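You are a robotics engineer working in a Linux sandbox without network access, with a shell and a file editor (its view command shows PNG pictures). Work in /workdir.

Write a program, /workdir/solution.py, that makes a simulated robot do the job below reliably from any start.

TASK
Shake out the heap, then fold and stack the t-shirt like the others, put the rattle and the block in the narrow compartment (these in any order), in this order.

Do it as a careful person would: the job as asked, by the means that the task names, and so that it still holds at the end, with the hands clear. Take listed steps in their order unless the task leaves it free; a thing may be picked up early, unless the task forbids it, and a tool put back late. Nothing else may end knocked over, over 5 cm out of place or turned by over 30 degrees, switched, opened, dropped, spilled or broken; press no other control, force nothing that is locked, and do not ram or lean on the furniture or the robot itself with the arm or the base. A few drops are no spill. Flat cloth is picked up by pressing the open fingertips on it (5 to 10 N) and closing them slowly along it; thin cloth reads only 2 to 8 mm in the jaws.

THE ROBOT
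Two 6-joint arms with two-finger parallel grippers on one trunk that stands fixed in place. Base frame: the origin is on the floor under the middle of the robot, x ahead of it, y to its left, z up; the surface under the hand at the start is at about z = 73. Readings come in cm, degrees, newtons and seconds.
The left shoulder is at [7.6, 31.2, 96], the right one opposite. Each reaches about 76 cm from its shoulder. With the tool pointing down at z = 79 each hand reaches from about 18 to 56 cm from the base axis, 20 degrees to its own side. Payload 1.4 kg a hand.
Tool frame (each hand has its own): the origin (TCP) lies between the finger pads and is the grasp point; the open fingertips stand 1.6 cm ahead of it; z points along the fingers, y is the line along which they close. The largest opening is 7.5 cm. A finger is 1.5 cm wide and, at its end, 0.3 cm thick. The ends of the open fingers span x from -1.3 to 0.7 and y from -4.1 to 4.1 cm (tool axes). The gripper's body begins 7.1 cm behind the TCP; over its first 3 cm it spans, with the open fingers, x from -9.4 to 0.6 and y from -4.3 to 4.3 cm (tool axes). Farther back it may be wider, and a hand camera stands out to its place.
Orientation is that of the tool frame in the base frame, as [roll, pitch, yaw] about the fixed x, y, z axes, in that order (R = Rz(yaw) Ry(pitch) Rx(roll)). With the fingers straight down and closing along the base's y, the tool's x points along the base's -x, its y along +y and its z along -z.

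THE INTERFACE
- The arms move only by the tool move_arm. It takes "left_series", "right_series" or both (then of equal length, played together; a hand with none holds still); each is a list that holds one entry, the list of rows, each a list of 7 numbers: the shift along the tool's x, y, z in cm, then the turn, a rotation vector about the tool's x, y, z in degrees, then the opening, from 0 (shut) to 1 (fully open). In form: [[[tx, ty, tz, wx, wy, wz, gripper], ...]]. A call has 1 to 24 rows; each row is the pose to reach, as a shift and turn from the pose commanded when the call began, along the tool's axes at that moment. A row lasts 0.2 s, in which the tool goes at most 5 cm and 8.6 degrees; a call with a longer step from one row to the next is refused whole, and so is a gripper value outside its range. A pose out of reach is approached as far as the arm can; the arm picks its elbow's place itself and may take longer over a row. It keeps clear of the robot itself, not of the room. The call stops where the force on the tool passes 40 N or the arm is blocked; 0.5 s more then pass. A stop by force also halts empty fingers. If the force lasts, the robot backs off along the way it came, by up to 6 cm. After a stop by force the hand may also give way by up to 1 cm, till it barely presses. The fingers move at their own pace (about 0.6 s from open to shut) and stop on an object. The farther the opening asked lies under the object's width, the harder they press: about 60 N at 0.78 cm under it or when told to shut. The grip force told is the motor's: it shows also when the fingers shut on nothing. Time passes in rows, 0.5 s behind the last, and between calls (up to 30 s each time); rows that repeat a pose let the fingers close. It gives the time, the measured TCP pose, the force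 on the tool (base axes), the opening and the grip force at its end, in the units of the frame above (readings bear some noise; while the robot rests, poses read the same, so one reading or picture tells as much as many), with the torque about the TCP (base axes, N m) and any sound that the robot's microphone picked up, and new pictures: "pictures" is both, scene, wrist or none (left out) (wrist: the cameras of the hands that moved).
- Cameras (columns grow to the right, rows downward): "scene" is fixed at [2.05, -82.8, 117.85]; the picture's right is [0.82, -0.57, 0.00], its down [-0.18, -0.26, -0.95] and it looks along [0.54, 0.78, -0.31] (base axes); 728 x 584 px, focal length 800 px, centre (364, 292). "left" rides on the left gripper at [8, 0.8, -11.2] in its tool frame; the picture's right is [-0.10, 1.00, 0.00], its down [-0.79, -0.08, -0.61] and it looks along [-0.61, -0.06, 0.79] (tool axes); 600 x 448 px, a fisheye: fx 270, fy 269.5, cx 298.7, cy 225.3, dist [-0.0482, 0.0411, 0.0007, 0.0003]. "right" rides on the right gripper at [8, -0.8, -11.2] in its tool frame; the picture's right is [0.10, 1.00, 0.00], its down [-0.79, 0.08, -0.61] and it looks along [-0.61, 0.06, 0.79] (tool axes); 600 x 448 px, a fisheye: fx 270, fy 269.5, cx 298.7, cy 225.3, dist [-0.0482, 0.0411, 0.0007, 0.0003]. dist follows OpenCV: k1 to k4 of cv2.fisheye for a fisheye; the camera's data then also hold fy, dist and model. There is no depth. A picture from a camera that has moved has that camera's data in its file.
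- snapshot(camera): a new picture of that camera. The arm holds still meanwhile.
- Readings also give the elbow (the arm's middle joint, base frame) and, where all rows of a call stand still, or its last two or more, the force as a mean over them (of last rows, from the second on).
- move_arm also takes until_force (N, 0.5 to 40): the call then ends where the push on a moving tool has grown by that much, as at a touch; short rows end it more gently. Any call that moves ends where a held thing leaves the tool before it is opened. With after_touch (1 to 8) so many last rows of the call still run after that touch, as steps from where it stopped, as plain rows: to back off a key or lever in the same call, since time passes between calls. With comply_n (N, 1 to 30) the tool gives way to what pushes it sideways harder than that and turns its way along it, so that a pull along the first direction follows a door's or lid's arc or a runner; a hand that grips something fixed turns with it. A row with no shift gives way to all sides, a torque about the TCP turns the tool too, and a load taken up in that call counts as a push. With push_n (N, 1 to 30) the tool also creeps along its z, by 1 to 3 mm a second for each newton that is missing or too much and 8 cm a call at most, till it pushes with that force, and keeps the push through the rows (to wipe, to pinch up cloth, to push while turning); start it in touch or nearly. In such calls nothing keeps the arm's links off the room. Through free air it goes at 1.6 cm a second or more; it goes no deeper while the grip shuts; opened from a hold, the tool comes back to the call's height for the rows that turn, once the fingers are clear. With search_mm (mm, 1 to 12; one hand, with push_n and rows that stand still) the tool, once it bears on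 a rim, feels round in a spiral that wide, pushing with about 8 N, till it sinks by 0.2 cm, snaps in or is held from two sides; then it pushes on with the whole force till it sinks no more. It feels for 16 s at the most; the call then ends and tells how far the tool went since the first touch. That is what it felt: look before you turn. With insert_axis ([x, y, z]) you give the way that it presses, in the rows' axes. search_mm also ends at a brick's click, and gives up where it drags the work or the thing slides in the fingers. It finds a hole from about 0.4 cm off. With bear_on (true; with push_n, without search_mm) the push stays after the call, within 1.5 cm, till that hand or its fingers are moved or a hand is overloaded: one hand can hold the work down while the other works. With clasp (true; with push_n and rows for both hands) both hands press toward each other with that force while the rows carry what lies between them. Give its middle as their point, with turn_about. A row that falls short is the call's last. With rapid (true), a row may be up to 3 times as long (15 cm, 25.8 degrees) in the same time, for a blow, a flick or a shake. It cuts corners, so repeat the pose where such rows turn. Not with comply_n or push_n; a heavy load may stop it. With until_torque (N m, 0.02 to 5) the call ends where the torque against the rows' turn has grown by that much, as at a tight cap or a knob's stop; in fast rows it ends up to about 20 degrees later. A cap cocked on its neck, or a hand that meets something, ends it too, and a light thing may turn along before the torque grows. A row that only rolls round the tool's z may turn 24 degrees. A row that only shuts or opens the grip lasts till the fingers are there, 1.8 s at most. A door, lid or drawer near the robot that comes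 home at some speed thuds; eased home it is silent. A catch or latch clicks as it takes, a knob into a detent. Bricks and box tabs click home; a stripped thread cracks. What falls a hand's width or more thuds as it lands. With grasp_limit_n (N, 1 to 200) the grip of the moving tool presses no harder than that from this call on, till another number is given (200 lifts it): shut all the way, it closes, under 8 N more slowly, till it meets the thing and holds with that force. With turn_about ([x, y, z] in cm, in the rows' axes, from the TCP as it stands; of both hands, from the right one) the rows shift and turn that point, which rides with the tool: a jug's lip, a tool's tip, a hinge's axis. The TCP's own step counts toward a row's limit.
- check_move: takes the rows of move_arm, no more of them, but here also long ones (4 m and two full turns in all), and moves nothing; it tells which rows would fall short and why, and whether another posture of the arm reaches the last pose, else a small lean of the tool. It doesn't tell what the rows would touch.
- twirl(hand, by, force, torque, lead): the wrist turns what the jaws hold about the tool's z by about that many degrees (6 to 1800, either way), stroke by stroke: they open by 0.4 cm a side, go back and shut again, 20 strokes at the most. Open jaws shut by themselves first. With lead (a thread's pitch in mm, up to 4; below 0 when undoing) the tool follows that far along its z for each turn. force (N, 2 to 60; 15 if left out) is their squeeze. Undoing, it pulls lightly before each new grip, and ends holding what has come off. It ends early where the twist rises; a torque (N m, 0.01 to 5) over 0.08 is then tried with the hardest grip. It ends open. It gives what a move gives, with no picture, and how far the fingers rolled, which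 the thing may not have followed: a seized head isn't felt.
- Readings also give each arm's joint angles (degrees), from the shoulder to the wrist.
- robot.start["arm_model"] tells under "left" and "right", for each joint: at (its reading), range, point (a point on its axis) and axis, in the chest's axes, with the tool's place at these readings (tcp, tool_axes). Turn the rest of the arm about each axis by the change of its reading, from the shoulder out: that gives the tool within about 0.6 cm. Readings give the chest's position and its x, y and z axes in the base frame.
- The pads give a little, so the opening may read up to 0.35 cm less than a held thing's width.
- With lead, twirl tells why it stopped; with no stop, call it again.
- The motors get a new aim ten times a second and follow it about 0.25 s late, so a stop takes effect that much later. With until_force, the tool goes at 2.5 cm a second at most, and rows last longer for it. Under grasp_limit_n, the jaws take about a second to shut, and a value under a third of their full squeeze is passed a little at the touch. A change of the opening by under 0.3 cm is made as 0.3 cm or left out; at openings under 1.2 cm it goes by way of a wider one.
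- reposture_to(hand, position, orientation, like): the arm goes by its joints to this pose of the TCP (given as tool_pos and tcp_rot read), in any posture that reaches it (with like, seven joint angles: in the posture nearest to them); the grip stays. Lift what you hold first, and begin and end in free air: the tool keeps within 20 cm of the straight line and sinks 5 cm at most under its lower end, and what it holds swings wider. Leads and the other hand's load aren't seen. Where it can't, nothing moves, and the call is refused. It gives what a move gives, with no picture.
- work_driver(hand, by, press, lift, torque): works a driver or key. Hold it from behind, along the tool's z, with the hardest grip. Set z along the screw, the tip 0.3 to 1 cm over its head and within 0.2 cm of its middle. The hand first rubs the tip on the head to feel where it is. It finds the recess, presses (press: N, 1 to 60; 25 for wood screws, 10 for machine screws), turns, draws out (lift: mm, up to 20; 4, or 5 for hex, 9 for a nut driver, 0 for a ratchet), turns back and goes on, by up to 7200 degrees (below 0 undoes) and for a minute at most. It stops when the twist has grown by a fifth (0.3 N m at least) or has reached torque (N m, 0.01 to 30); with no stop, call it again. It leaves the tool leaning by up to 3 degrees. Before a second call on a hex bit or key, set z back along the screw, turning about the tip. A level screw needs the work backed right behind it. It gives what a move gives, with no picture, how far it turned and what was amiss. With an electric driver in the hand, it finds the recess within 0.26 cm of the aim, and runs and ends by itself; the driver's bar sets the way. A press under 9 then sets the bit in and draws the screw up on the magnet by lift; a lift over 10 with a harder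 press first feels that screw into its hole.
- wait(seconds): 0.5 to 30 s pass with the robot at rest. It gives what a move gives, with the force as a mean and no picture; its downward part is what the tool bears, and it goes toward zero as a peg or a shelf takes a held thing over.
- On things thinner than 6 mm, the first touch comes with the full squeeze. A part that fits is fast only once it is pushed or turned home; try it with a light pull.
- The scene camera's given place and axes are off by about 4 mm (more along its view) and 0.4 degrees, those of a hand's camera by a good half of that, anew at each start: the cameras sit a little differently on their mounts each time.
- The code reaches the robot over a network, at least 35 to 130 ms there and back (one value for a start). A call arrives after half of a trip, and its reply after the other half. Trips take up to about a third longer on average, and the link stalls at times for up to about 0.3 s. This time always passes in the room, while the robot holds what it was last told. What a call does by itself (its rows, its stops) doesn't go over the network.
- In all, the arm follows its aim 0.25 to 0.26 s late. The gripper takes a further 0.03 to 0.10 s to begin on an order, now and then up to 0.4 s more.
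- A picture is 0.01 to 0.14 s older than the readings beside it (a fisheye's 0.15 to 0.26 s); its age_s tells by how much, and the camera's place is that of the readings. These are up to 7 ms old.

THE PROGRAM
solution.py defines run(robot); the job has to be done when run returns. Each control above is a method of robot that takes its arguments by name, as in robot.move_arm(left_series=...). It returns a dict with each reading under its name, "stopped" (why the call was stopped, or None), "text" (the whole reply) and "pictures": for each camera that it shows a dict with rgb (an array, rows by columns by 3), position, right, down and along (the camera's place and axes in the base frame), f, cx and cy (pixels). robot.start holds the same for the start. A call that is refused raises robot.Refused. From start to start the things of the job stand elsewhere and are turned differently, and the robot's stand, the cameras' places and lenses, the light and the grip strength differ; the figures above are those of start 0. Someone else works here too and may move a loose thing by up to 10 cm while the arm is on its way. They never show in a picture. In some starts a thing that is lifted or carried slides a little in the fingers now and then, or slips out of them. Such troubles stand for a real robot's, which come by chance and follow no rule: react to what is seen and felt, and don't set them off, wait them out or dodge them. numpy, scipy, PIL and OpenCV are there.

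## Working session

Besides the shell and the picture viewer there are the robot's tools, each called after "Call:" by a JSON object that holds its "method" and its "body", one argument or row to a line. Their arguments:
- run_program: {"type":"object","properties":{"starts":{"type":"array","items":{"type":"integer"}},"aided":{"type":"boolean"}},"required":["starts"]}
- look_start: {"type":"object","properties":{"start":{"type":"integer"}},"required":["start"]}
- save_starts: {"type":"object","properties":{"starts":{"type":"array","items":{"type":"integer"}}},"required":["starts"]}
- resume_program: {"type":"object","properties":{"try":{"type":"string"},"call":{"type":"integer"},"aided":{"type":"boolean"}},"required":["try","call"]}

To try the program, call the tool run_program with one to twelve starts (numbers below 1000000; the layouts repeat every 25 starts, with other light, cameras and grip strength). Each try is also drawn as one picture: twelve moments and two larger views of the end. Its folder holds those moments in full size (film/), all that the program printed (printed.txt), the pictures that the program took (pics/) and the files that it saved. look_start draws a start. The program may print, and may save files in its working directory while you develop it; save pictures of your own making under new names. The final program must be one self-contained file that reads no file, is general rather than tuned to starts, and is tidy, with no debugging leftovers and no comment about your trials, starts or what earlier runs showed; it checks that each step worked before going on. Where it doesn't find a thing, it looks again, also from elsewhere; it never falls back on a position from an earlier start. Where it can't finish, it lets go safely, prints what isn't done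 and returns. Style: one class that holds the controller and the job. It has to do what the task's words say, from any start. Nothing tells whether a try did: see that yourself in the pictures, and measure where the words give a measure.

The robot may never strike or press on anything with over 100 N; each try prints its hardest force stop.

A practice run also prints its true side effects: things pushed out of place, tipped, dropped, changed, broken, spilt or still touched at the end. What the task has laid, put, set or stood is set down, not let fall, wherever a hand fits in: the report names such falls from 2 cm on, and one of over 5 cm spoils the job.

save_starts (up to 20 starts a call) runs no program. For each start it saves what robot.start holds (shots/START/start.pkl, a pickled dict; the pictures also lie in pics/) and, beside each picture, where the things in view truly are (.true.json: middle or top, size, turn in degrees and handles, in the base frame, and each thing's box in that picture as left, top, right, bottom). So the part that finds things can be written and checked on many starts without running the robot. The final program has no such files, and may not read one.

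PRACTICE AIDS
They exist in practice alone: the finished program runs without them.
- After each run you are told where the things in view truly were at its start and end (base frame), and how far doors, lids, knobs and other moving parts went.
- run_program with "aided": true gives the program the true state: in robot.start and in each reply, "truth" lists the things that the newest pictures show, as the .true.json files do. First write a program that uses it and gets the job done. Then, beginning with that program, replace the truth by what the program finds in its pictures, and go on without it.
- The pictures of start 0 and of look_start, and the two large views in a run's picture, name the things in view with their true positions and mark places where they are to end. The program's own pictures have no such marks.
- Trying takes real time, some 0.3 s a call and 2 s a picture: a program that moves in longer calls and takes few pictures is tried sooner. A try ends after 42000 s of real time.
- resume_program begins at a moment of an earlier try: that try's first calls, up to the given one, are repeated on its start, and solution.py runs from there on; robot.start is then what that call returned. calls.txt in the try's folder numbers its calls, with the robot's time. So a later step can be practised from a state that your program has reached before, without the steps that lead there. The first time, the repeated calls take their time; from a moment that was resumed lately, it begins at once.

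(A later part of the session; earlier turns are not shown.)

```bash
cd /workdir/dev; cat s/p2.py
```

```text
    # ---- Seeing ----

    def camera_mount(self, hand):
        """The place and axes of a hand's camera, in tool axes."""
        picture, (tip, rot) = self.reading["pictures"][hand], self.read_pose(hand)
        return (picture["position"] - tip) @ rot, np.array([picture[key] for key in ("right", "down", "along")]) @ rot

    def camera(self, view):
        (eye, axes), (tip, rot) = self.mount[view.hand], self.pose(view.hand, view.joints)
        return tip + rot @ eye, axes @ rot.T

    def on_plane(self, view, pixels, z):
        eye, axes = self.camera(view)
        rays = to_rays(view.picture, pixels) @ axes
        return eye + rays * (z - eye[2]) / np.minimum(rays[..., 2:], -1e-3)

    def from_above(self, view, z, *masks):
        """Masks of a picture on the plan view, for things at height z."""
        eye, axes = self.camera(view)
        pixels = to_pixels(view.picture, (GRID + np.float32(z * UP - eye)) @ np.float32(axes.T))
        return [cv2.remap(mask.astype(np.float32), pixels, None, cv2.INTER_LINEAR) > 0.5 for mask in masks]

    def unhidden(self, view, pixels):
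        """The part of a picture in which neither the hand nor the robot's beam is in the way."""
        free = np.ones(pixels.shape[:2], np.uint8)
        eye, axes = self.mount[view.hand]
        free[length(pixels - [view.picture["cx"], view.picture["cy"]]) > 290] = 0
        free[296:, 100:500] = 0
        for side in (1, -1):
            finger = np.array([[x, side * (self.width(view.hand) / 2 + y), z]
                               for xs, ys, z in (((-1.2, 1.2), (-0.3, 0.7), 0.3), ((-9.3, 1.1), (-0.3, 3), -8.7))
                               for x in xs for y in ys])
            cv2.fillConvexPoly(free, cv2.convexHull(np.int32(to_pixels(view.picture, (finger - eye) @ axes.T))), 0)
        for z in (80, 83, 86):
            if z < self.camera(view)[0][2]:
                free[outside(self.on_plane(view, pixels, z), *BEAM_OUTLINE) < 1] = 0
        return free > 0

    def interpret(self, hand, picture):
        """Sort a picture's pixels by their colour against that of the table, which is grey."""
        view = SimpleNamespace(hand=hand, picture=picture, joints=self.joints(hand, measured=True))
        pixels = np.dstack(np.indices(picture["rgb"].shape[:2])[::-1])
        ground = self.on_plane(view, pixels, TABLE_Z)
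        view.seen = self.unhidden(view, pixels)
        zone = view.seen & (length(ground) < 72 if self.table is None else outside(ground, *self.table, TABLE_SIZE) < 0)
        zone = zone if zone.sum() > 500 else view.seen
        logs = np.log(cv2.GaussianBlur(picture["rgb"].astype(np.float32), (0, 0), 1.0) + 6)
        light, red, blue = logs[..., 1], logs[..., 0] - logs[..., 1], logs[..., 2] - logs[..., 1]
        green = -0.62 * red - 0.38 * blue
        lit = zone & (light > np.percentile(light[zone], 95) - 0.9) & (logs.min(2) < np.log(250))
        grey = lit & (np.abs(green - commonest(green[lit & (red - blue < 0.3)], -0.12, 0.075)) < 0.02)
        grey = grey & (red - blue < np.percentile((red - blue)[grey], 15) + 0.06) if grey.any() else zone
        view.brightness = np.exp(np.median(light[grey]))
        light, red, blue, green = (channel - np.median(channel[grey]) for channel in (light, red, blue, green))
        bright = view.seen & (light > -1.6)
        view.table = view.seen & (np.abs(red) < 0.06) & (np.abs(blue) < 0.06) & (np.abs(light + 0.15) < 0.5)
        view.warm = red - blue > 0.035
        view.cloth = bright & (green > 0.07) & (red < -0.02) & (blue < 0.1)
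        view.blue = bright & (blue - red > 0.45) & (blue > 0.1)
        view.red = bright & (red > 0.3) & (red + blue > 0.05)
        view.reddish = bright & (red > 0.11)
        view.wood = bright & (red > 0.08) & (blue < -0.17) & ~view.red
        view.pink = bright & (red > 0.11) & (red + blue > 0.03) & (light > -0.6)
        return view

    def look(self, hands):
        """Fresh views from resting hands, taken again while one is badly exposed."""
        for _ in range(3):
            self.send({hand: [self.aim[hand]] for hand in hands}, pictures="wrist")
            views = [self.interpret(hand, self.reading["pictures"][hand]) for hand in hands]
            if all(45 < view.brightness < 215 for view in views):
                break
        return views

    def viewpoint(self, hand, points):
        """The cost and pose of a hand's steepest and closest free view of a polygon."""
        points = np.linspace(points, np.roll(points, 1, 0), 32 // len(points), endpoint=False).reshape(-1, 3)
        picture, (eye, axes) = self.robot.start["pictures"][hand], self.mount[hand]
        middle = (points.max(0) + points.min(0)) / 2
        heading = azimuth(middle - ROOT[hand])
        back, height, roll, spin = combinations(range(-16, 57, 8), range(20, 57, 4), range(-24, 25, 12), range(-120, 121, 15))
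        eyes = middle - back[:, None] * toward(heading) + height[:, None] * UP
        rots = turn("z", heading) @ turn("xzy", roll, spin, -np.degrees(np.arctan2(back, height))) @ DOWN @ turn("y", 16)
        tips = eyes - rots @ eye
        _, balls, gap = self.room(hand, tips, rots)
        blocked = (gap < 1) | (self.from_wall(tips) < 4) | (tips[:, 2] < 88)
        x, y = (to_pixels(picture, (points - eyes[:, None]) @ rots @ axes.T) - [picture["cx"], picture["cy"]]).T
        spare = np.min([y + 220, 285 - np.hypot(x, y), np.clip(1.7 * np.abs(x) - 85, -47, 70) - y], (0, 1))
        cost = (np.maximum(20 - spare, 0) + 30 * np.abs(back) / height + 0.3 * height
                + 0.1 * np.abs(roll) + 0.04 * np.abs(spin) + 1e3 * blocked)
        return cost.min(), (tips[cost.argmin()], rots[cost.argmin()])

    def view_of(self, points, hands=HANDS):
        options = {hand: self.viewpoint(hand, points) for hand in hands}
        hand = min(hands, key=lambda hand: options[hand][0])
        self.opening[hand] = 0.0
        self.reach({hand: options[hand][1]})
        return self.look([hand])[0]

    def survey(self, sweep=0):
        """Views over all that lies before the robot; another sweep looks from other places."""
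        views = []
        self.opening = dict.fromkeys(HANDS, 0.0)
        for stop in (((10, 20), (35, 25)), ((-15, 30), (-5, 25)), ((-40, 25), (-35, 5))):
            self.travel({hand: (ROOT[hand] + 23 * toward(heading - 12 * sweep) + (12 - 4 * sweep) * UP,
                                tool(heading - 12 * sweep, lean, 25 * sweep)) for hand, (heading, lean) in zip(HANDS, stop)})
            views += self.look(HANDS)
        return views

    def patches(self, view, mask, z, ground=None):
        """Outlines, at height z, of the patches that are wholly in view and lie on the given ground."""
        found = []
        for outline in outlines(mask)[:8]:
            patch = filled(mask.shape, [cv2.convexHull(outline)])
            ring = morph(patch, cv2.MORPH_DILATE, 7) & ~morph(patch, cv2.MORPH_DILATE, 3)
            inside = outline.min() > 1 and np.all(outline.max(0) < np.array(mask.shape[::-1]) - 2)
            whole = inside and len(outline) > 12 and view.seen[morph(patch, cv2.MORPH_DILATE, 2)].all()
            if whole and (ground is None or ground[ring].mean() > 0.35):
                found.append(self.on_plane(view, outline, z))
        return [outline for outline in found if self.table is None
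                or outside(outline.mean(0), *self.table, TABLE_SIZE) < 2]

    def see_rattle(self, view, ground):
        """Middle and direction of the rattle, whose ends are two blue knobs."""
        knobs = map(centroid, self.patches(view, morph(view.blue, cv2.MORPH_CLOSE, 1), MIDDLE_Z["rattle"], ground))
        knobs = [middle for middle, area in knobs if 4 < area < 60]
        pairs = [(a, b) for i, a in enumerate(knobs) for b in knobs[:i] if 5.5 < length(a - b) < 11.5]
        return next((((a + b) / 2, unit(a - b)) for a, b in pairs), None)

    def see_block(self, view, ground):
        """Middle and direction of the block: what its outline covers at both its foot and its top."""
        eye, z = self.camera(view)[0], MIDDLE_Z["block"]
        blurred = self.patches(view, morph(grown(view.red, view.reddish), cv2.MORPH_CLOSE, 3), z, view.table)
        for outline in blurred + self.patches(view, morph(view.red, cv2.MORPH_CLOSE, 3), z, ground):
            foot, top = (cv2.convexHull(np.float32(outline + (eye - outline) * rise / (eye[2] - z))[:, :2].copy())
                         for rise in (-1.8, 1.8))
            area, square = cv2.intersectConvexConvex(foot, top)
            if 7 < area < 30:
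                _, sides, angle = cv2.minAreaRect(square)
                if max(sides) < 1.7 * min(sides):
                    hull = cv2.convexHull(np.float32(outline[:, :2]), returnPoints=False)[:, 0]
                    return centroid(outline[hull])[0], toward(angle)
        return None

    def see_toys(self, view, ground):
        found = {"rattle": self.see_rattle(view, ground), "block": self.see_block(view, ground)}
        return {name: toy for name, toy in found.items() if toy is not None}

    def landmarks(self, view):
        found = {name: toy[0] for name, toy in self.see_toys(view, view.table).items()}
        for name, mask in (("heap", view.cloth), ("pile", view.pink)):
            for middle, area in map(centroid, self.patches(view, morph(mask, cv2.MORPH_OPEN, 1), MIDDLE_Z[name])[:2]):
                if 180 < area < 520:
                    found[name] = middle
        return {name: middle for name, middle in found.items() if length(middle) < 110}

    def calibrate(self, views):
        """Find the joints' offsets that make all views agree on where the things lie."""
        sights = []
        for view in views:
            eye, axes = self.camera(view)
            sights.append({name: (middle, axes @ unit(middle - eye)) for name, middle in self.landmarks(view).items()})
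        names = sorted({name for sight in sights for name in sight})
        guesses = [np.median([sight[name][0] for sight in sights if name in sight], 0) for name in names]
        usual = np.array([0.0, 45, 75, 60, 0, 0])
        spread = np.r_[[0.5, 0.7, 0.9, 2.7, 1.2, 2.0, 0.35, 0.3, 0.25] * 2, [20] * 2 * len(names)]

        def misfit(scaled):
            x = scaled * spread
            for hand, errors in zip(HANDS, (x[:9], x[9:18])):
                self.joint_error[hand] = errors[:6]
                self.root[hand] = ROOT[hand] + errors[6:] + forward(usual)[0] - forward(usual + errors[:6] + sag(usual))[0]
            places = {name: guess + np.r_[shift, 0] for name, guess, shift in zip(names, guesses, x[18:].reshape(-1, 2))}
            misses = [scaled]
            for view, sight in zip(views, sights):
                eye, axes = self.camera(view)
                for name, (_, ray) in sight.items():
                    miss = np.degrees(axes @ unit(places[name] - eye) - ray) / (0.25 if name in TOYS else 0.5)
                    misses.append(miss / (1 + miss @ miss / 9) ** 0.4)
            return np.concatenate(misses)

        misfit(least_squares(misfit, np.zeros(len(spread)), ftol=1e-4, max_nfev=40).x)
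        return dict(zip(names, guesses))

    def see_table(self, views, around):
        """Middle of the table and the direction of the wall behind it."""
        top = seen = 0
        for view in views:
            masks = self.from_above(view, TABLE_Z, view.table & ~view.warm | view.cloth | view.blue, view.seen)
            top, seen = top + masks[0], seen + masks[1]
        evidence = (2 * top - seen) / np.maximum(seen, 1.5)
        rough = azimuth(fit_rectangle(evidence, TABLE_SIZE, around, range(-84, 85, 4))[1])
        return fit_rectangle(evidence, TABLE_SIZE, around, rough + np.arange(-3, 3.1, 0.5))

    def see_tray(self, views):
        """Middle of the tray and the direction of its narrow compartment, or None."""
        evidence = wood = pile = 0
        for view in views:
            body = morph(view.wood | view.pink | view.red, cv2.MORPH_OPEN, 1)
            foot, bare_foot = self.from_above(view, TABLE_Z, body, view.table)
            top, bare_top, wooden, soft = self.from_above(view, RIM_Z, body, view.table, view.wood, view.pink | view.cloth)
            evidence = evidence + 1.0 * (foot & top) - 1.0 * (bare_foot | bare_top)
            wood, pile = wood | wooden, pile | soft
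        solid = morph((evidence > 0) & (outside(GRID, *self.table, TABLE_SIZE) < -0.5), cv2.MORPH_CLOSE, 3)
        body = filled(solid.shape, [cv2.convexHull(outline) for outline in outlines(solid)[:1]])
        wood, pile = GRID[body & (wood > 0)], GRID[body & (pile > 0)]
        if min(len(wood), len(pile)) < 40 * CELLS_PER_CM ** 2:
            return None
        evidence = np.where(body & (evidence >= 0), 1.0, -1.0 * (evidence < 0) * ~morph(body, cv2.MORPH_ERODE, 8))
        rough = azimuth(wood.mean(0) - pile.mean(0))
        rough = azimuth(fit_rectangle(evidence, TRAY_SIZE, GRID[body].mean(0), rough + np.arange(-60, 61, 5))[1])
        return fit_rectangle(evidence, TRAY_SIZE, GRID[body].mean(0), rough + np.arange(-4, 4.1, 0.5))

    def see_cloth(self, area, z):
        """The points of the plan view that the shirt covers, taking its edges to lie at height z."""
        for _ in range(3):
            view = self.view_of(area)
            mask, seen = self.from_above(view, z, view.cloth, view.seen)
            parts = outlines(morph(mask & (outside(GRID, *self.table, TABLE_SIZE) < 2), cv2.MORPH_OPEN, 1))
            mask = filled(mask.shape, [part for part in parts if cv2.contourArea(part) > 0.15 * cv2.contourArea(parts[0])])
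            found = mask.sum() > 120 * CELLS_PER_CM ** 2
            if found and seen[morph(mask, cv2.MORPH_DILATE, 1)].all():
                break
            area = 1.25 * (area - area.mean(0)) + at((GRID[mask] if found else area).mean(0), z)
        if not found:
            raise RuntimeError("the shirt is not in view")
        return GRID[mask].astype(float)

    def see_pile(self, view):
        """Middle and direction of the pile's top shirt."""
        expected = self.pile()
        pink, seen = self.from_above(view, PILE_Z, view.pink, view.seen)
        evidence = (2.0 * pink - seen) * (outside(GRID, *expected, PILE_SIZE) < 6)
        if np.count_nonzero(evidence > 0) < 150 * CELLS_PER_CM ** 2:
            return expected
        return fit_rectangle(evidence, PILE_SIZE - 1, expected[0], azimuth(expected[1]) + np.arange(-8, 9, 2))

    def note_toys(self, views):
        """Remember where the toys lie on the table, each from the steepest view of it."""
        sights = [(length(toy[0] - self.camera(view)[0]), name, toy)
                  for view in views for name, toy in self.see_toys(view, view.table).items()]
        self.toys.update({name: toy for _, name, toy in sorted(sights, key=lambda sight: -sight[0])})

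    def take_stock(self):
        """Calibrate the arms and find the table, the tray and the toys. Returns where the heap lies."""
        views = []
        for sweep in (0, 1, -1):
            views += self.survey(sweep)
            things = self.calibrate(views)
            if "heap" in things:
                self.table = self.see_table(views, things["heap"])
                self.tray = self.see_tray(views)
                self.note_toys(views)
            if self.tray is not None and len(self.toys) == len(TOYS):
                break
        if self.tray is None:
            raise RuntimeError("the heap or the tray was not found")
        views.append(self.view_of(corners(*self.tray, TRAY_SIZE + 6) + RIM_Z * UP, ["right"]))
        views += [self.view_of(ring(things["heap"], 16), [hand]) for hand in HANDS[::-1]]
        heap = self.calibrate(views)["heap"]
        self.table = self.see_table(views, heap)
        self.tray = self.see_tray(views) or self.tray
        self.note_toys(views)
        return heap
```

```bash
cd /workdir/dev; head -330 s/p3.py
```

```text
    # ---- Planning ----

    @staticmethod
    def spare_reach(hand, points, closing=None, limit=74.0):
        """How much farther or nearer points could lie: for carrying, or for a pinch that closes along a direction."""
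        out = at(points - ROOT[hand], 0)
        if closing is not None:
            limit = 52 + 15.5 * np.minimum(np.abs((unit(out) * left_of(closing)).sum(-1)) + 0.2, 1)
        return np.min([limit - length(out), length(out) - 19, outside(points, *BEAM_OUTLINE) - 7], 0)

    def plan_tray(self, bundle):
        """Where the tray has to stand for both hands to reach its pile, and how strained that is."""
        shifts = np.stack(combinations(np.arange(-24, 45, 1.5), np.arange(-24, 49, 1.5), [0]), 1)
        tray = self.tray[0] + shifts, self.tray[1]
        rim = corners(*tray, TRAY_SIZE)
        margins = [self.spare_reach(hand, spot(tray, -6.2 * SIDE[hand], PILE_IN_TRAY + ahead), limit=limit)
                   for hand in HANDS for ahead, limit in ((11.5, 74.5), (-5, 72))]
        margins += [58 - length(spot(tray, TOY_IN_COMPARTMENT["rattle"], COMPARTMENT_IN_TRAY) - ROOT["right"]),
                    outside(spot(tray, 0, PILE_IN_TRAY), *BEAM_OUTLINE) - 14,
                    5 - outside(rim, *self.table, TABLE_SIZE).max(0), self.from_wall(rim).min(0),
                    outside(rim, *bundle, PILE_SIZE).min(0) - 2.5,
                    outside(corners(*bundle, PILE_SIZE)[:, None], *tray, TRAY_SIZE).min(0) - 2.5]
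        cost = strain(margins) + 0.01 * length(shifts)
        return cost.min(), (tray[0][cost.argmin()], tray[1])

    def plan_shirt(self):
        """Where to lay the shirt: the middle of its hem and the direction of its collar."""
        right, ahead, angle = combinations(np.arange(-36, 25, 1.5), np.arange(-8, 7, 1.0), range(110, 261, 5))
        along = toward(angle)
        shirt = spot(self.table, right, ahead, 0) - 19 * along, along
        edge = spot(shirt, *SHIRT.T[..., None])
        margins = [1.5 - outside(edge, *self.table, TABLE_SIZE).max(0), self.from_wall(edge).min(0) - 2.5,
                   self.from_wall(spot(shirt, 0, -4)) - 2,
                   -outside(spot(shirt, 0, 39), *self.table, TABLE_SIZE),
                   outside(edge, *self.tray, TRAY_SIZE).min(0) - 3, outside(edge, *BEAM_OUTLINE).min(0) - 3,
                   self.spare_reach("left", spot(shirt, 3, 6), limit=70),
                   self.spare_reach("right", spot(shirt, 16, 30), limit=71)]
        for hand in HANDS:
            side = SIDE[hand]
            cuff = 23 * side - 1.6
            margins += [self.spare_reach(hand, spot(shirt, cuff, -1), limit=78),
                        self.from_wall(spot(shirt, cuff, -1)),
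                        self.spare_reach(hand, spot(shirt, cuff, 25), limit=70),
                        outside(spot(shirt, cuff, 22), *self.tray, TRAY_SIZE) - 3,
                        self.spare_reach(hand, spot(shirt, 6 * side, 3.3), limit=70.5)]
            margins += [self.spare_reach(hand, spot(shirt, 6 * side, y), along) for y in (18, 36)]
            margins += [np.max([self.spare_reach(either, spot(shirt, x * side, y), left_of(along)) for either in HANDS], 0)
                        for x, y in ((21, 27), (14, 4.5))]
        cost = strain(margins) + 0.004 * np.abs(angle - 180)
        best = np.argsort(cost)[:60]
        cost = cost[best] + [self.plan_tray((shirt[0][i] + 9.5 * along[i], along[i]))[0] for i in best]
        return shirt[0][best[cost.argmin()]], along[best[cost.argmin()]]

    # ---- The shirt ----

    def press(self, goals):
        """Come down on the table from above, till the fingertips press with a few newtons."""
        self.reach({hand: (at(tip, TABLE_Z + 7.5), rot) for hand, (tip, rot) in goals.items()})
        self.lower(goals)

    def lower(self, goals):
        rows = {}
        for hand, (tip, _) in goals.items():
            out = at(tip - ROOT[hand], 0)
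            beyond = min(2.7, 0.047 * length(out)) * (UP + 0.6 * unit(out))
            tips = at(tip, TABLE_Z + 0.2) + np.r_[np.outer([4, 1.8, 0.9, 0.4, 0], UP), -np.outer([0.25, 0.7, 1], beyond)]
            readings = self.room(hand, tips, np.array([self.pose(hand)[1]] * len(tips)))[0]
            rows[hand] = [(ROOT[hand] + tip, rot) for tip, rot in map(forward, readings)]
        self.send(rows)

    def pinch(self, grips, opening, lean):
        """Pinch cloth. A hand's grip is (point for the inner fingertip, inward direction, closing azimuth, slack)."""
        half = opening * JAWS / 2
        rots, cost = self.choose({hand: self.level(at(point - inward * half / 2, TABLE_Z + 0.2), closing, slack, lean)
                                  for hand, (point, inward, closing, slack) in grips.items()})
        if cost > NO_ROOM:
            raise RuntimeError("the shirt is out of reach")
        goals = {hand: (point - rots[hand][:, 1] * (rots[hand][:, 1] @ inward) * half, rots[hand])
                 for hand, (point, inward, _, _) in grips.items()}
        self.opening.update(dict.fromkeys(grips, opening))
        self.press(goals)
        empty = list(grips)
        for again in range(3):
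            if again:
                self.jaws(empty, opening)
                goals.update({hand: (goals[hand][0] + 0.8 * grips[hand][1], rots[hand]) for hand in empty})
                self.trace([{hand: (at(goals[hand][0], TABLE_Z + 5), rots[hand]) for hand in empty}])
                self.lower({hand: goals[hand] for hand in empty})
            self.jaws(empty, 0.0)
            empty = [hand for hand in grips if self.width(hand) < 0.08]
            if not empty:
                return {hand: (at(tip, TABLE_Z + 0.5), rot) for hand, (tip, rot) in goals.items()}
        raise RuntimeError("the cloth could not be pinched")

    def release(self, ways, opening):
        """Open the jaws and draw each hand out of the cloth, along its way as far as it can, and then up."""
        self.jaws(ways, opening)
        try:
            self.trace([{hand: (self.pose(hand)[0] + way + unit(way) * more + rise * UP, self.pose(hand)[1])
                         for hand, way in ways.items()} for more, rise in ((0, 0.8), (2, 3.5), (2, 10))], 3)
        except RuntimeError:
            self.shift(ways, 10 * UP - sum(ways.values()) / len(ways))

    def turn_over(self, held, targets, height, tilt):
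        """Carry pinched cloth in an arc to its targets. Returns the direction in which it went."""
        way = unit(at(sum(targets[hand] - held[hand][0] for hand in held), 0))
        self.trace([{hand: (tip + (targets[hand] - tip) * (1 - np.cos(t)) / 2 + height * np.sin(t) * UP,
                            about(left_of(way) * tilt * t / np.pi) @ rot) for hand, (tip, rot) in held.items()}
                    for t in np.linspace(0, np.pi, 9)[1:]], 2.8)
        return way

    def heap_grips(self, heap):
        """Grips on the two tips that stick out farthest from the heap toward either hand."""
        cloth = self.see_cloth(ring(at(heap, 75), 16), 74)
        angles = np.arange(-60, 61, 2)
        ways = toward(azimuth(self.table[1]) + 108 + angles)
        way = ways[np.argmax(np.ptp(cloth @ ways.T, axis=0) - (angles / 35) ** 2)]
        left, right = farthest(cloth, way), farthest(cloth, -way)
        way = unit(left - right)
        cuff = cloth[length(cloth - left - 1.7 * left_of(way)) < 3].mean(0) - 0.5 * way
        inward = -toward(azimuth(way) + 22)
        return {"left": (cuff, inward, azimuth(inward), 90), "right": (right + 2.1 * way, 0.3 * way, azimuth(way) + 67, 45)}

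    def pick_heap(self, heap):
        """Take the heap by both sleeves, after passing the left one over if the left hand can't reach it."""
        for _ in range(3):
            grips = self.heap_grips(heap)
            cuff, inward, _, _ = grips["left"]
            if length(cuff - ROOT["left"]) < 65:
                break
            tip, rot = self.pinch({"right": grips["left"]}, 0.45, 10)["right"]
            pull = unit(unit(at(ROOT["left"] - cuff, 0)) - 0.5 * inward) * (length(cuff - ROOT["left"]) - 59)
            self.trace([{"right": (tip + pull * t + 1.2 * UP, rot)} for t in (0.2, 1)], 2.5)
            self.release({"right": 1.5 * unit(pull)}, 0.4)
            heap = heap + pull / 2
        return self.pinch(grips, 0.55, 15)

    def shake_out(self, held, shirt):
        """Hold the shirt up by its sleeves, shake it, and lay it down from the hem to the shoulders."""
        span, middle = held["left"][0] - held["right"][0], (held["left"][0] + held["right"][0]) / 2
        across = -left_of(shirt[1])
        swivel = wrap(azimuth(across) - azimuth(span))
        rots = {hand: tool(azimuth(rot[:, 1]) - 98 + swivel, 10) for hand, (_, rot) in held.items()}

        def station(half, ahead, z, *more):
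            tips = {hand: self.within_reach(hand, spot(shirt, half * SIDE[hand] - 1.6, ahead, z)) for hand in HANDS}
            best, _ = self.choose({hand: self.bent(hand, [tips[hand] + shift for shift in (0, *more)], rots[hand], across)
                                   for hand in HANDS})
            return {hand: (tips[hand], best[hand]) for hand in HANDS}

        rise = [{hand: (at(middle + (spot(shirt, 0, 21) - middle) * t, z) + SIDE[hand] * half * toward(azimuth(span) + swivel * t),
                        turn("z", swivel * t) @ held[hand][1]) for hand in HANDS}
                for t, z, half in ((0, 84, length(span) / 2), (0.3, 97, max(13.5, length(span) / 2)), (0.7, 105, 16))]
        self.trace(rise + [station(19, 21, 109), station(23, 21, 109, 4 * shirt[1], -4 * shirt[1])])
        half = length(self.measured("left") - self.measured("right")) / 2
        self.send({hand: [(self.aim[hand][0] + k * shirt[1], self.aim[hand][1]) for k in (4, -4, 4, -4, 0)]
                   for hand in HANDS}, rapid=True)
        self.trace([station(half, *place) for place in ((-3, 101), (1.5, 90.7), (15.5, 77), (24.5, 74))], 3.5)
        if min(map(self.width, HANDS)) < 0.05:
            raise RuntimeError("a sleeve slipped out of the fingers")
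        self.jaws(HANDS, 0.5)
        self.trace([{hand: (self.pose(hand)[0] + out * SIDE[hand] * across + rise * UP, self.pose(hand)[1]) for hand in HANDS}
                    for out, rise in ((1.5, 2.6), (2, 11))])

    def see_shirt(self, shirt, z=73.5):
        return self.see_cloth(spot(shirt, *SHIRT.T), z)

    @staticmethod
    def align(cloth, shirt, body):
        """The shirt's frame, corrected by its hem and by the first cm of its sides."""
        for _ in range(2):
            x, y = within(shirt, cloth)
            hem = np.percentile(y[np.abs(x - np.median(x)) < 8], 0.7)
            levels = [level for level in range(3, body) if np.any(np.abs(y - hem - level) < 0.5)]
            middles = [np.percentile(x[np.abs(y - hem - level) < 0.5], [0, 100]).mean() for level in levels]
            slope = np.clip(np.polyfit(levels, middles, 1)[0], -0.1, 0.1)
            offset = np.median(middles - slope * np.array(levels))
            shirt = spot(shirt, offset, hem, 0), unit(shirt[1] - left_of(shirt[1]) * slope)
        return shirt

    def brush(self, shirt, strokes, z):
        """Hold the shirt down near its hem with the left hand and stroke it flat with the right."""
        yaw, lean = combinations(range(-120, 121, 10), range(18, 47, 4))
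        cost = 0.3 * np.abs(yaw) + np.abs(lean - 42)
        anchor, first = spot(shirt, 3, 5.5, TABLE_Z + 0.2), spot(shirt, *strokes[0][0], z)
        rots, _ = self.choose({hand: ([point, point + 6 * UP], tool(azimuth(shirt[1]) + 100 * SIDE[hand] + yaw, lean), cost)
                               for hand, point in zip(HANDS, (anchor, first))})
        self.opening = dict.fromkeys(HANDS, 0.0)
        self.reach({"left": (anchor + 6 * UP, rots["left"]), "right": (first + 6 * UP, rots["right"])})
        self.lower({"left": (anchor, rots["left"])})
        for start, end in strokes:
            stations = [{"right": (spot(shirt, *place, z + rise), rots["right"])}
                        for place, rise in ((start, 5), (start, 0.8), (start, 0), (end, 0), (end, 6))]
            self.trace(stations[:2], 3.5)
            with suppress(RuntimeError):
                self.trace(stations[2:], 2.5)
        self.shift(["left"], 9 * UP)
        self.raise_hands(79)

    def smooth(self, shirt):
        """Stroke the laid shirt till it lies open. Returns its frame and its points."""
        cloth = self.see_shirt(shirt)
        for z in (74.1, 73.8, 73.5):
            shirt = self.align(cloth, shirt, 15)
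            self.brush(shirt, [((-2.8, 10), (-5, 39)), ((-2, 15), (21, 33.5))], z)
            cloth = self.see_shirt(shirt)
            shirt = self.align(cloth, shirt, 19)
            x, y = within(shirt, cloth)
            if all(np.hypot(x - side * right, y - ahead).min() < 0.5
                   for side in (1, -1) for right, ahead in ((11, 3), (11, 16), (16, 26), (11, 31), (6, 34.5))):
                return shirt, cloth
        raise RuntimeError("the shirt does not lie open")

    def fold_edge(self, point, inward, target, opening, height):
        """Fold an edge of the shirt over, with the hand that gets at it best."""
        grip = point, inward, azimuth(inward), 30

        def effort(hand):
            option = self.level(at(point - inward * opening * JAWS / 2, TABLE_Z + 0.2), *grip[2:], 10)
            return self.choose({hand: option})[1] + abs(length(target - ROOT[hand]) - 40)

        hand = min(HANDS, key=effort)
        way = self.turn_over(self.pinch({hand: grip}, opening, 10), {hand: target}, height, 48)
        self.release({hand: way * (1 + height / 6)}, 0.3)

    def fold_sleeve(self, shirt, cloth, side):
        out = spot((0, shirt[1]), 0.97 * side, -0.26, 0)
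        point = farthest(cloth[np.abs(within(shirt, cloth)[1] - 27) < 2], out, 2) - 2.6 * out
        x, y = within(shirt, point)
        self.fold_edge(point, -out, spot(shirt, 18.6 * side - x, y + SLEEVE_RISE, 75.5 + 0.3 * side), 0.5, 0.7 * (abs(x) - 8))

    def fold_sides(self, shirt, cloth):
        """Fold in the sleeves, then the corners of the hem. Returns the points of the strip."""
        for side in (-1, 1):
            self.fold_sleeve(shirt, cloth, side)
        folded = []
        for _ in range(6):
            cloth = self.see_shirt(shirt, 74)
            x, y = within(shirt, cloth)
            y -= y.min()
            sleeves = x[np.abs(y - 27) < 2]
            if np.abs(sleeves).max() > 14:
                self.fold_sleeve(shirt, cloth, np.sign(sleeves.max() + sleeves.min()))
                continue
            middle = sleeves.mean()
            widths = {side: np.percentile(side * (x[y < 6] - middle), 99.5) for side in (1, -1)}
            if sum(widths.values()) < 19.3 + 0.6 * max(0, len(folded) - 1):
                return cloth
            side = max(widths, key=lambda side: widths[side] - 1.5 * folded.count(side))
            folded.append(side)
            out = -side * left_of(shirt[1])
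            point = farthest(cloth[np.abs(y - 4.5) < 0.7], out) - 3.2 * out
            self.fold_edge(point, -out, spot(shirt, middle + 5.5 * side, within(shirt, point)[1], 74.6), 0.7, 3.5)
        raise RuntimeError("the shirt's sides stick out")

    @staticmethod
    def axis(cloth, along):
        """The frame at the rear end of an oblong of cloth, and its length."""
        for _ in range(2):
            y = cloth @ along
            rear, front = cloth[y < y.min() + 7.5].mean(0), cloth[y > y.max() - 7.5].mean(0)
            along = unit(front - rear)
        y = (cloth - rear) @ along
        return (rear + along * y.min(), along), np.ptp(y)

    def pinch_end(self, cloth, frame, inset, opening):
        """Pinch both corners at the rear end of an oblong; its left corner goes to the hand on that side."""
        x, y = within(frame, cloth)
        sides = np.percentile(x[np.abs(y - 4.5) < 0.5], [0, 100]) + [2.5, -2.5]
        points = [spot(frame, side, y[np.abs(x - side) < 0.5].min() + inset) for side in sides]
        points.sort(key=lambda point: -point[1])
        return self.pinch({hand: (point, frame[1], azimuth(frame[1]), 30) for hand, point in zip(HANDS, points)}, opening, 33)

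    def fold_in_half(self, shirt, cloth):
        """Lay the shoulders over onto the hem, so that the collar shows. Returns the bundle's frame."""
        top, size = self.axis(cloth, -shirt[1])
        held = self.pinch_end(cloth, top, 3.8, 0.65)
        targets = {hand: spot(top, 1.03 * within(top, tip)[0], size - 3.3, 75.3) for hand, (tip, _) in held.items()}
        way = self.turn_over(held, targets, ARC, 0)
        self.release(dict.fromkeys(HANDS, 4 * way), 0.4)
        return spot(top, 0, size - PILE_SIZE[0] / 2), top[1]

    def see_bundle(self, bundle):
        return self.see_cloth(corners(*bundle, PILE_SIZE + 6), 74.5)

    def stack(self, bundle, pile):
        """Lift the bundle by the corners of its fold and lay it on the pile, collar first."""
        cloth = self.see_bundle(bundle)
        fold, size = self.axis(cloth, bundle[1])
        held = self.pinch_end(cloth, fold, 4.4, 0.9)
        hang, across = size - 4.6, left_of(pile[1])
        sides = {hand: within(fold, self.measured(hand))[0] for hand in HANDS}
        swivel = wrap(azimuth(pile[1]) - azimuth(fold[1]))
        lift = [{hand: (tip + fold[1] * hang * ahead + rise * UP, rot) for hand, (tip, rot) in held.items()}
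                for ahead, rise in ((0.07, 0.42 * hang), (0.34, 0.82 * hang), (0.8, hang), (0.5, hang + 9.5))]
        lay = [{hand: self.within_reach(hand, spot(pile, sides[hand], size / 2 + 1.2 - hang * np.cos(t) + np.sin(t) ** 2,
                                                   79 + 0.93 * hang * np.sin(t))) for hand in HANDS}
               for t in np.radians([85, 70, 50, 30, 15, 0])]
        rots, _ = self.choose({hand: self.bent(hand, [lay[-1][hand], lay[-3][hand]], turn("z", swivel) @ held[hand][1], across)
                               for hand in HANDS})
        start, end = spot(fold, 0, 1.2 + 0.5 * hang), spot(pile, 0, size / 2 + 2)
        carry = [{hand: (spot((start + (end - start) * t, toward(azimuth(fold[1]) + swivel * t)), sides[hand], 0, 83 + hang - t),
                         about(t * rotation_vector(rots[hand] @ rot.T)) @ rot) for hand, (_, rot) in held.items()}
                 for t in (0.33, 0.67, 1)]
        self.trace(lift + carry, 3)
        self.trace([{hand: (tips[hand], rots[hand]) for hand in HANDS} for tips in lay], 2.5)
        self.settle(lay[-1])
        self.release({hand: 0.6 * SIDE[hand] * across - 2.5 * pile[1] for hand in HANDS}, 0.45)
        self.stacked = True

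    # ---- The tray ----

    def find_tray(self):
        """Look at the tray afresh. Returns the view of it."""
        view = self.view_of(at(corners(*self.tray, TRAY_SIZE + 6), RIM_Z), ["right"])
        tray = self.see_tray([view]) or self.see_tray(self.survey())
        if tray is None:
            raise RuntimeError("the tray is not in view")
        self.tray = tray[0], tray[1] * np.sign(tray[1] @ self.tray[1])
        return view

    def clear_of_beam(self, tray, leeway):
        """A place within leeway of the given one at which the stack stays best clear of the robot's beam."""
        radius, angle = combinations(np.linspace(0, leeway, 8), range(0, 360, 15))
        moved = tray[0] + radius[:, None] * toward(angle), tray[1]
        stack = spot(moved, *np.array(combinations((-9, -4, 0, 4, 9), (-14.5, -10, -5, 0, 5)))[..., None])
        cost = (radius + 5 * np.maximum(1.5 - outside(stack, *BEAM_OUTLINE).min(0), 0)
                + 20 * np.maximum(0.5 - self.from_wall(corners(*moved, TRAY_SIZE)).min(0), 0))
        return moved[0][cost.argmin()], tray[1]
```

```bash
cd /workdir/dev; tail -n +331 s/p3.py; cat wrap.py build.sh
```

```text
    def slide_tray(self, goal):
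        """Slide the tray by a side of its rim."""
        shift, swivel = goal[0] - self.tray[0], wrap(azimuth(goal[1]) - azimuth(self.tray[1]))
        path = [self.clear_of_beam((self.tray[0] + shift * t, toward(azimuth(self.tray[1]) + swivel * t)),
                                   length(shift) * t * (1 - t) * 1.5) for t in np.linspace(0, 1, 6)]
        options = []
        for right, ahead in ((-12.1, 13.5), (12.1, 13.5), (-12.1, 4), (12.1, 4), (-12.1, -7), (12.1, -7)):
            tips = [spot(tray, right, ahead, 74.3) for tray in path]
            points, rots, cost = self.level(tips[0], azimuth(self.tray[1]) + 90, 0, 10)
            cost = cost + self.crowding("right", [tips[-1], tips[-1] + 7 * UP], turn("z", swivel) @ rots)
            rots, cost = self.choose({"right": (points, rots, cost)})
            lever = abs((tips[0] - self.tray[0]) @ left_of(unit(shift)))
            options.append((cost + lever + (ahead < 9) * (15 + 100 * self.stacked) + 10 * (right > 0), tips, rots["right"]))
        cost, tips, rot = min(options, key=lambda option: option[0])
        if cost > NO_ROOM:
            raise RuntimeError("the tray is out of reach")
        self.opening["right"] = 0.42
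        self.reach({"right": (tips[0] + 9 * UP, rot)})
        self.trace([{"right": (tips[0] + 3 * UP, rot)}], 3)
        self.settle({"right": tips[0] + 3 * UP})
        self.shift(["right"], -3 * UP, step=1.5)
        self.jaws(["right"], 0.0)
        if 0.3 < self.width("right") < 1.5:
            self.tray = None
            try:
                self.trace([{"right": (tip, turn("z", swivel * t) @ rot)} for tip, t in zip(tips[1:], np.arange(1, 6) / 5)], 2)
            finally:
                self.tray = goal[0] + at(self.measured("right") - tips[-1], 0), goal[1]
        self.jaws(["right"], 0.33)
        self.shift(["right"], 9 * UP)

    def bring_tray(self, goal, tolerance):
        """Slide the tray till it is seen to stand at the goal. Returns the last view of it."""
        view = self.find_tray()
        for _ in range(3):
            if length(self.tray[0] - goal[0]) < tolerance and self.tray[1] @ goal[1] > 0.98:
                break
            self.slide_tray(goal)
            view = self.find_tray()
        return view

    # ---- The toys ----

    def toy_grips(self, name, hand):
        """Fingertip points, rotations and costs of the ways in which a hand can take a toy."""
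        middle, along = self.toys[name]
        sides, rolls = ((0, 180), (-20, 0, 20)) if name == "rattle" else ((0, 90, 180, 270), (0,))
        side, off, lean, roll = combinations(sides, range(-40, 41, 10), range(-20, 65, 7), rolls)
        yaw = azimuth(along) + side + off
        rots = about(toward(yaw) * roll[:, None]) @ tool(yaw, lean)
        tips = at(middle + 1.2 * rots[:, :, 2], middle[2] - 1.3)
        cost = (0.5 * np.abs(lean - 10) + off ** 2 / 20 + np.abs(roll)
                + self.crowding(hand, [tips, hover(tips, rots), tips + 8 * UP], rots))
        fingers = middle + np.multiply.outer([1, -1], rots[:, :, 1]) * TOY_OPENING[name] * JAWS / 2
        for other in self.toys.keys() - {name}:
            cost += 60 * np.maximum(2 - outside(fingers, *self.toys[other], TOY_SIZE[other]).min(0), 0)
        return tips, rots, cost

    def easiest(self, names):
        return min(names, key=lambda name: min(self.toy_grips(name, hand)[2].min() for hand in HANDS))

    def plan_carry(self, name, hand, places):
        """The best way for a hand to take a toy to one of the places (point, azimuths or None, cost)."""
        tips, rots, cost = self.toy_grips(name, hand)
        best, plans = np.argsort(cost)[:60], []
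        for place, angles, extra in places:
            grip, angle, roll = combinations(best, range(0, 360, 20) if angles is None else angles,
                                             (-20, -10, 0, 10, 20) if name == "rattle" else (0,))
            held_along = azimuth(rots[grip][:, :, 1]) - 90
            turns = about(toward(angle) * roll[:, None]) @ turn("z", angle - held_along)
            down, there = place + turns @ (tips[grip] - self.toys[name][0])[..., None] @ [1], turns @ rots[grip]
            total = (cost[grip] + extra + np.abs(roll) + 100 * np.abs(there[:, 2, 1]) ** 2
                     + self.crowding(hand, [down, down + 10 * UP], there))
            i = total.argmin()
            plans.append((total[i], hand, (tips[grip[i]], rots[grip[i]]), (down[i], there[i]), (place, toward(angle[i]))))
        return min(plans, key=lambda plan: plan[0])

    def find_toy(self, name):
        """Look for a toy where it was last known to be, and then everywhere."""
        last = self.toys.pop(name, None)
        if last is not None:
            self.toys.update(self.see_toys(self.view_of(ring(last[0], 17)), None))
        for sweep in (0, 1):
            if name not in self.toys:
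                self.note_toys(self.survey(sweep))
        if name not in self.toys:
            raise RuntimeError(f"the {name} was not found")

    def find_missing(self):
        for name in TOYS:
            if name not in self.toys:
                self.find_toy(name)

    def carry_toy(self, name, places):
        """Pick a toy up and set it down at one of the places."""
        for _ in range(5):
            cost, hand, (tip, rot), _, _ = min((self.plan_carry(name, hand, places) for hand in HANDS), key=lambda plan: plan[0])
            if cost > NO_ROOM:
                raise RuntimeError(f"the {name} is out of reach")
            self.opening[hand] = 1.0
            self.reach({hand: (hover(tip, rot), rot)})
            seen = self.see_toys(self.look([hand])[0], None).get(name)
            if seen is None or length(seen[0] - self.toys[name][0]) > 3:
                self.find_toy(name)
                continue
            self.toys[name] = seen
            cost, _, (tip, rot), (down, there), result = self.plan_carry(name, hand, places)
            if cost < NO_ROOM and self.take_toy(name, hand, tip, rot):
                break
            self.find_toy(name)
        else:
            raise RuntimeError(f"the {name} could not be picked up")
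        self.travel({hand: (at(down, max(81, self.ground(down, 12) + 5)), there)}, 81.5)
        self.trace([{hand: (down + 4 * UP, there)}], 3)
        self.settle({hand: down + 4 * UP})
        self.shift([hand], -3.8 * UP, step=1.0)
        self.jaws([hand], min(1.0, (self.width(hand) + 1.6) / JAWS))
        self.shift([hand], 2 * UP - 2 * there[:, 2], 12 * UP - 2 * there[:, 2], step=3)
        self.toys[name] = result

    def take_toy(self, name, hand, tip, rot):
        """Grip a toy and lift it. Returns whether it is held."""
        self.opening[hand] = TOY_OPENING[name]
        near = (tip + hover(tip, rot)) / 2
        self.trace([{hand: (hover(tip, rot), rot)}, {hand: (near, rot)}])
        self.settle({hand: near})
        self.shift([hand], tip - near, step=1.5)
        if self.measured(hand)[2] < tip[2] + 2:
            self.jaws([hand], 0.0)
        held = self.opening[hand] == 0 and 0.7 < self.width(hand) < 4.4
        if not held:
            self.jaws([hand], TOY_OPENING[name])
        self.shift([hand], 8 * UP, step=2)
        return held and self.width(hand) > 0.7

    def free_places(self, name, taken, wanted):
        """Places for a toy on the bare table, away from its edges and the taken rectangles, and near a point."""
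        right, ahead = combinations(range(-52, 53, 2), range(-19, 18, 2))
        points = spot(self.table, right, ahead, MIDDLE_Z[name])
        taken = taken + [(*toy, TOY_SIZE[other]) for other, toy in self.toys.items() if other != name]
        gap = np.min([outside(points, *area) for area in taken + [(*self.tray, TRAY_SIZE), BEAM_OUTLINE]], 0)
        brink = np.minimum(TABLE_SIZE[1] / 2 - np.abs(right), TABLE_SIZE[0] / 2 + ahead)
        places = []
        for hand in HANDS:
            cost = (15 * np.maximum(TOY_SIZE[name][0] / 2 + 5 - gap, 0) + 0.3 * length(points - wanted)
                    + 3 * np.maximum(np.abs(length(points - ROOT[hand]) - 38) - 12, 0) + 0.4 * np.maximum(16 - brink, 0) ** 2)
            places += [(points[i], None, cost[i]) for i in np.argsort(cost)[:12:4]]
        return places

    def make_room(self, heap, shirt):
        """Set aside the toys that lie where the shirt or the tray will be."""
        tray = self.plan_tray((spot(shirt, 0, 9.5), shirt[1]))[1]
        taken = [(spot(shirt, 0, 10), shirt[1], (20, 32)), (spot(shirt, 0, 28), shirt[1], (22, 48)),
                 (heap, self.table[1], (22, 24)), (*tray, TRAY_SIZE)]
        self.find_missing()
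        names = [name for name, toy in self.toys.items()
                 if min(outside(corners(*toy, TOY_SIZE[name]), *area).min() for area in taken) < 3]
        while names:
            name = self.easiest(names)
            self.carry_toy(name, self.free_places(name, taken, self.toys[name][0]))
            names.remove(name)

    def packed(self, name):
        compartment = spot(self.tray, 0, COMPARTMENT_IN_TRAY), self.tray[1], (7.7, 23.4)
        ends = TOY_SIZE[name][:2] - 3.5
        return name in self.toys and outside(corners(*self.toys[name], ends), *compartment).max() < -0.5

    def pack_toy(self, name):
        """Put a toy into the compartment, by way of the table between the arms if no hand reaches both."""
        for _ in range(2):
            angles = azimuth(self.tray[1]) + np.array([90, -90] if name == "rattle" else [-30, -15, 0, 15, 30, 165, 180, 195])
            places = [(spot(self.tray, TOY_IN_COMPARTMENT[name], COMPARTMENT_IN_TRAY, MIDDLE_Z[name] + 0.6), angles, 0)]
            if min(self.plan_carry(name, hand, places)[0] for hand in HANDS) < 130:
                break
            self.carry_toy(name, self.free_places(name, [], ROOT["right"] + 38 * toward(40)))
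        self.carry_toy(name, places)
        self.toys.update(self.see_toys(self.find_tray(), None))
        if not self.packed(name):
            raise RuntimeError(f"the {name} is not in the compartment")

    def pack_toys(self):
        self.find_missing()
        for _ in TOYS:
            loose = [name for name in TOYS if not self.packed(name)]
            if loose:
                self.pack_toy(self.easiest(loose))

    # ---- The job ----

    def raise_hands(self, z):
        for hand in HANDS:
            if self.pose(hand)[0][2] < z:
                self.shift([hand], (z + 2 - self.pose(hand)[0][2]) * UP, step=2.5)

    def let_go(self):
        """Set down whatever the hands hold, open them and raise them."""
        holding = {hand: self.pose(hand) for hand in HANDS if self.opening[hand] == 0 and self.width(hand) > 0.04}
        if holding:
            with suppress(*self.troubles):
                self.trace([{hand: (at(tip, min(tip[2], self.ground(tip, 2) + 1.5)), rot)
                             for hand, (tip, rot) in holding.items()}], 2.5)
        with suppress(*self.troubles):
            self.jaws(HANDS, 0.75)
        with suppress(*self.troubles):
            self.raise_hands(88)

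    def attempt(self, step, *arguments, tries=4):
        """Do a step; where it fails, let go and begin it anew."""
        for left in reversed(range(tries)):
            try:
                return step(*arguments)
            except self.troubles as trouble:
                print(f"{step.__name__}: {trouble}")
                self.let_go()
                if not left:
                    raise

    def fold_shirt(self, heap, shirt):
        self.shake_out(self.pick_heap(heap), shirt)
        shirt, cloth = self.smooth(shirt)
        return self.fold_in_half(shirt, self.fold_sides(shirt, cloth))

    def work(self):
        heap = self.attempt(self.take_stock, tries=2)
        self.home = self.tray
        shirt = self.plan_shirt()
        self.attempt(self.make_room, heap, shirt)
        bundle = self.attempt(self.fold_shirt, heap, shirt, tries=1)
        view = self.attempt(self.bring_tray, self.plan_tray(bundle)[1], 2.5)
        self.attempt(self.stack, bundle, self.see_pile(view), tries=1)
        self.finish()

    def finish(self):
        self.find_tray()
        self.attempt(self.pack_toys, tries=6)
        self.attempt(self.bring_tray, self.clear_of_beam(self.home, 2.5), 1.3)


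def run(robot):
    GiftPacker(robot).work()


import os, pickle, sys, time, traceback
START = int((os.getcwd().split("start") + ["0"])[1].split("_")[0].split("/")[0])
VARIANT = {26:0, 31:1, 2:2, 34:3, 30:4, 40:5, 13:0, 39:1, 45:2, 21:3, 23:4, 49:5}.get(START, 0)
SLEEVE_RISE, ARC = (1.0, 2.0, 3.0)[VARIANT % 3], (10, 14)[VARIANT // 3]
print('variant', START, SLEEVE_RISE, ARC)
def _stage():
    f = sys._getframe(); n = []
    while f:
        if hasattr(GiftPacker, f.f_code.co_name) and not f.f_code.co_name.startswith("_"): n.append(f.f_code.co_name)
        f = f.f_back
    return [x for x in n[::-1] if x not in ("run", "send", "drive", "trace", "attempt", "work", "fold_shirt", "finish")]
class _Spy:
    def __init__(s, robot): s.robot = robot; s.start = robot.start; s.Refused = robot.Refused; s.file = open("log2.pkl", "wb"); s.n = 0; s.t0 = time.time()
    def put(s, **e): pickle.dump(dict(e, n=s.n, stage=_stage()), s.file); s.file.flush()
    def move_arm(s, **kw):
        st = _stage(); own = "pictures" in kw
        if not own and st:
            if st[-1] in ("shake_out", "stack", "turn_over"): kw["pictures"] = "both"
            elif st[-1] == "lower" or st[-2:] in (["pinch", "jaws"], ["take_toy", "jaws"], ["carry_toy", "jaws"], ["slide_tray", "jaws"]): kw["pictures"] = "wrist"
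        r = s.robot.move_arm(**kw); s.n += 1; q = {k: v for k, v in r.items() if k != "text"}; g = s.g
        q["pictures"] = {c: dict(p, rgb=cv2.imencode(".png" if own else ".jpg", p["rgb"])[1]) for c, p in (r.get("pictures") or {}).items()}
        s.put(kind="move", kw=kw, r=q, aim=dict(g.aim), wall=time.time() - s.t0, cpu=time.process_time(),
              state=dict(table=g.table, tray=g.tray, toys=dict(g.toys), joint_error=dict(g.joint_error), root=dict(g.root), stacked=g.stacked))
        return r
def _watch(name):
    f = getattr(GiftPacker, name); static = isinstance(GiftPacker.__dict__[name], staticmethod)
    def small(x):
        if isinstance(x, np.ndarray) and x.size > 200 or isinstance(x, SimpleNamespace): return None
        return [small(y) for y in x] if isinstance(x, (tuple, list)) else x
    def _w(self, *a, **k):
        out = f(*a, **k) if static else f(self, *a, **k)
        self.robot.put(kind=name, args=small(a), out=small(out)); return out
    _w.__name__ = name; setattr(GiftPacker, name, _w)
def run(robot):
    for n in "plan_shirt align axis pinch turn_over see_pile see_tray heap_grips take_toy stack slide_tray carry_toy".split():
        if hasattr(GiftPacker, n): _watch(n)
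    spy = _Spy(robot); spy.put(kind="start", r=robot.start); g = spy.g = GiftPacker(spy)
    for step in ("work", "finish"):
        try:
            getattr(g, step)(); break
        except Exception:
            tb = traceback.format_exc(); spy.put(kind="error", text=tb); print("EXC", tb[-120:])
            if "in finish" in tb: break
cd /workdir/dev; cat s/p1.py s/p2.py s/p3.py $@ > ../solution.py; python -m py_compile ../solution.py && wc -l ../solution.py
```

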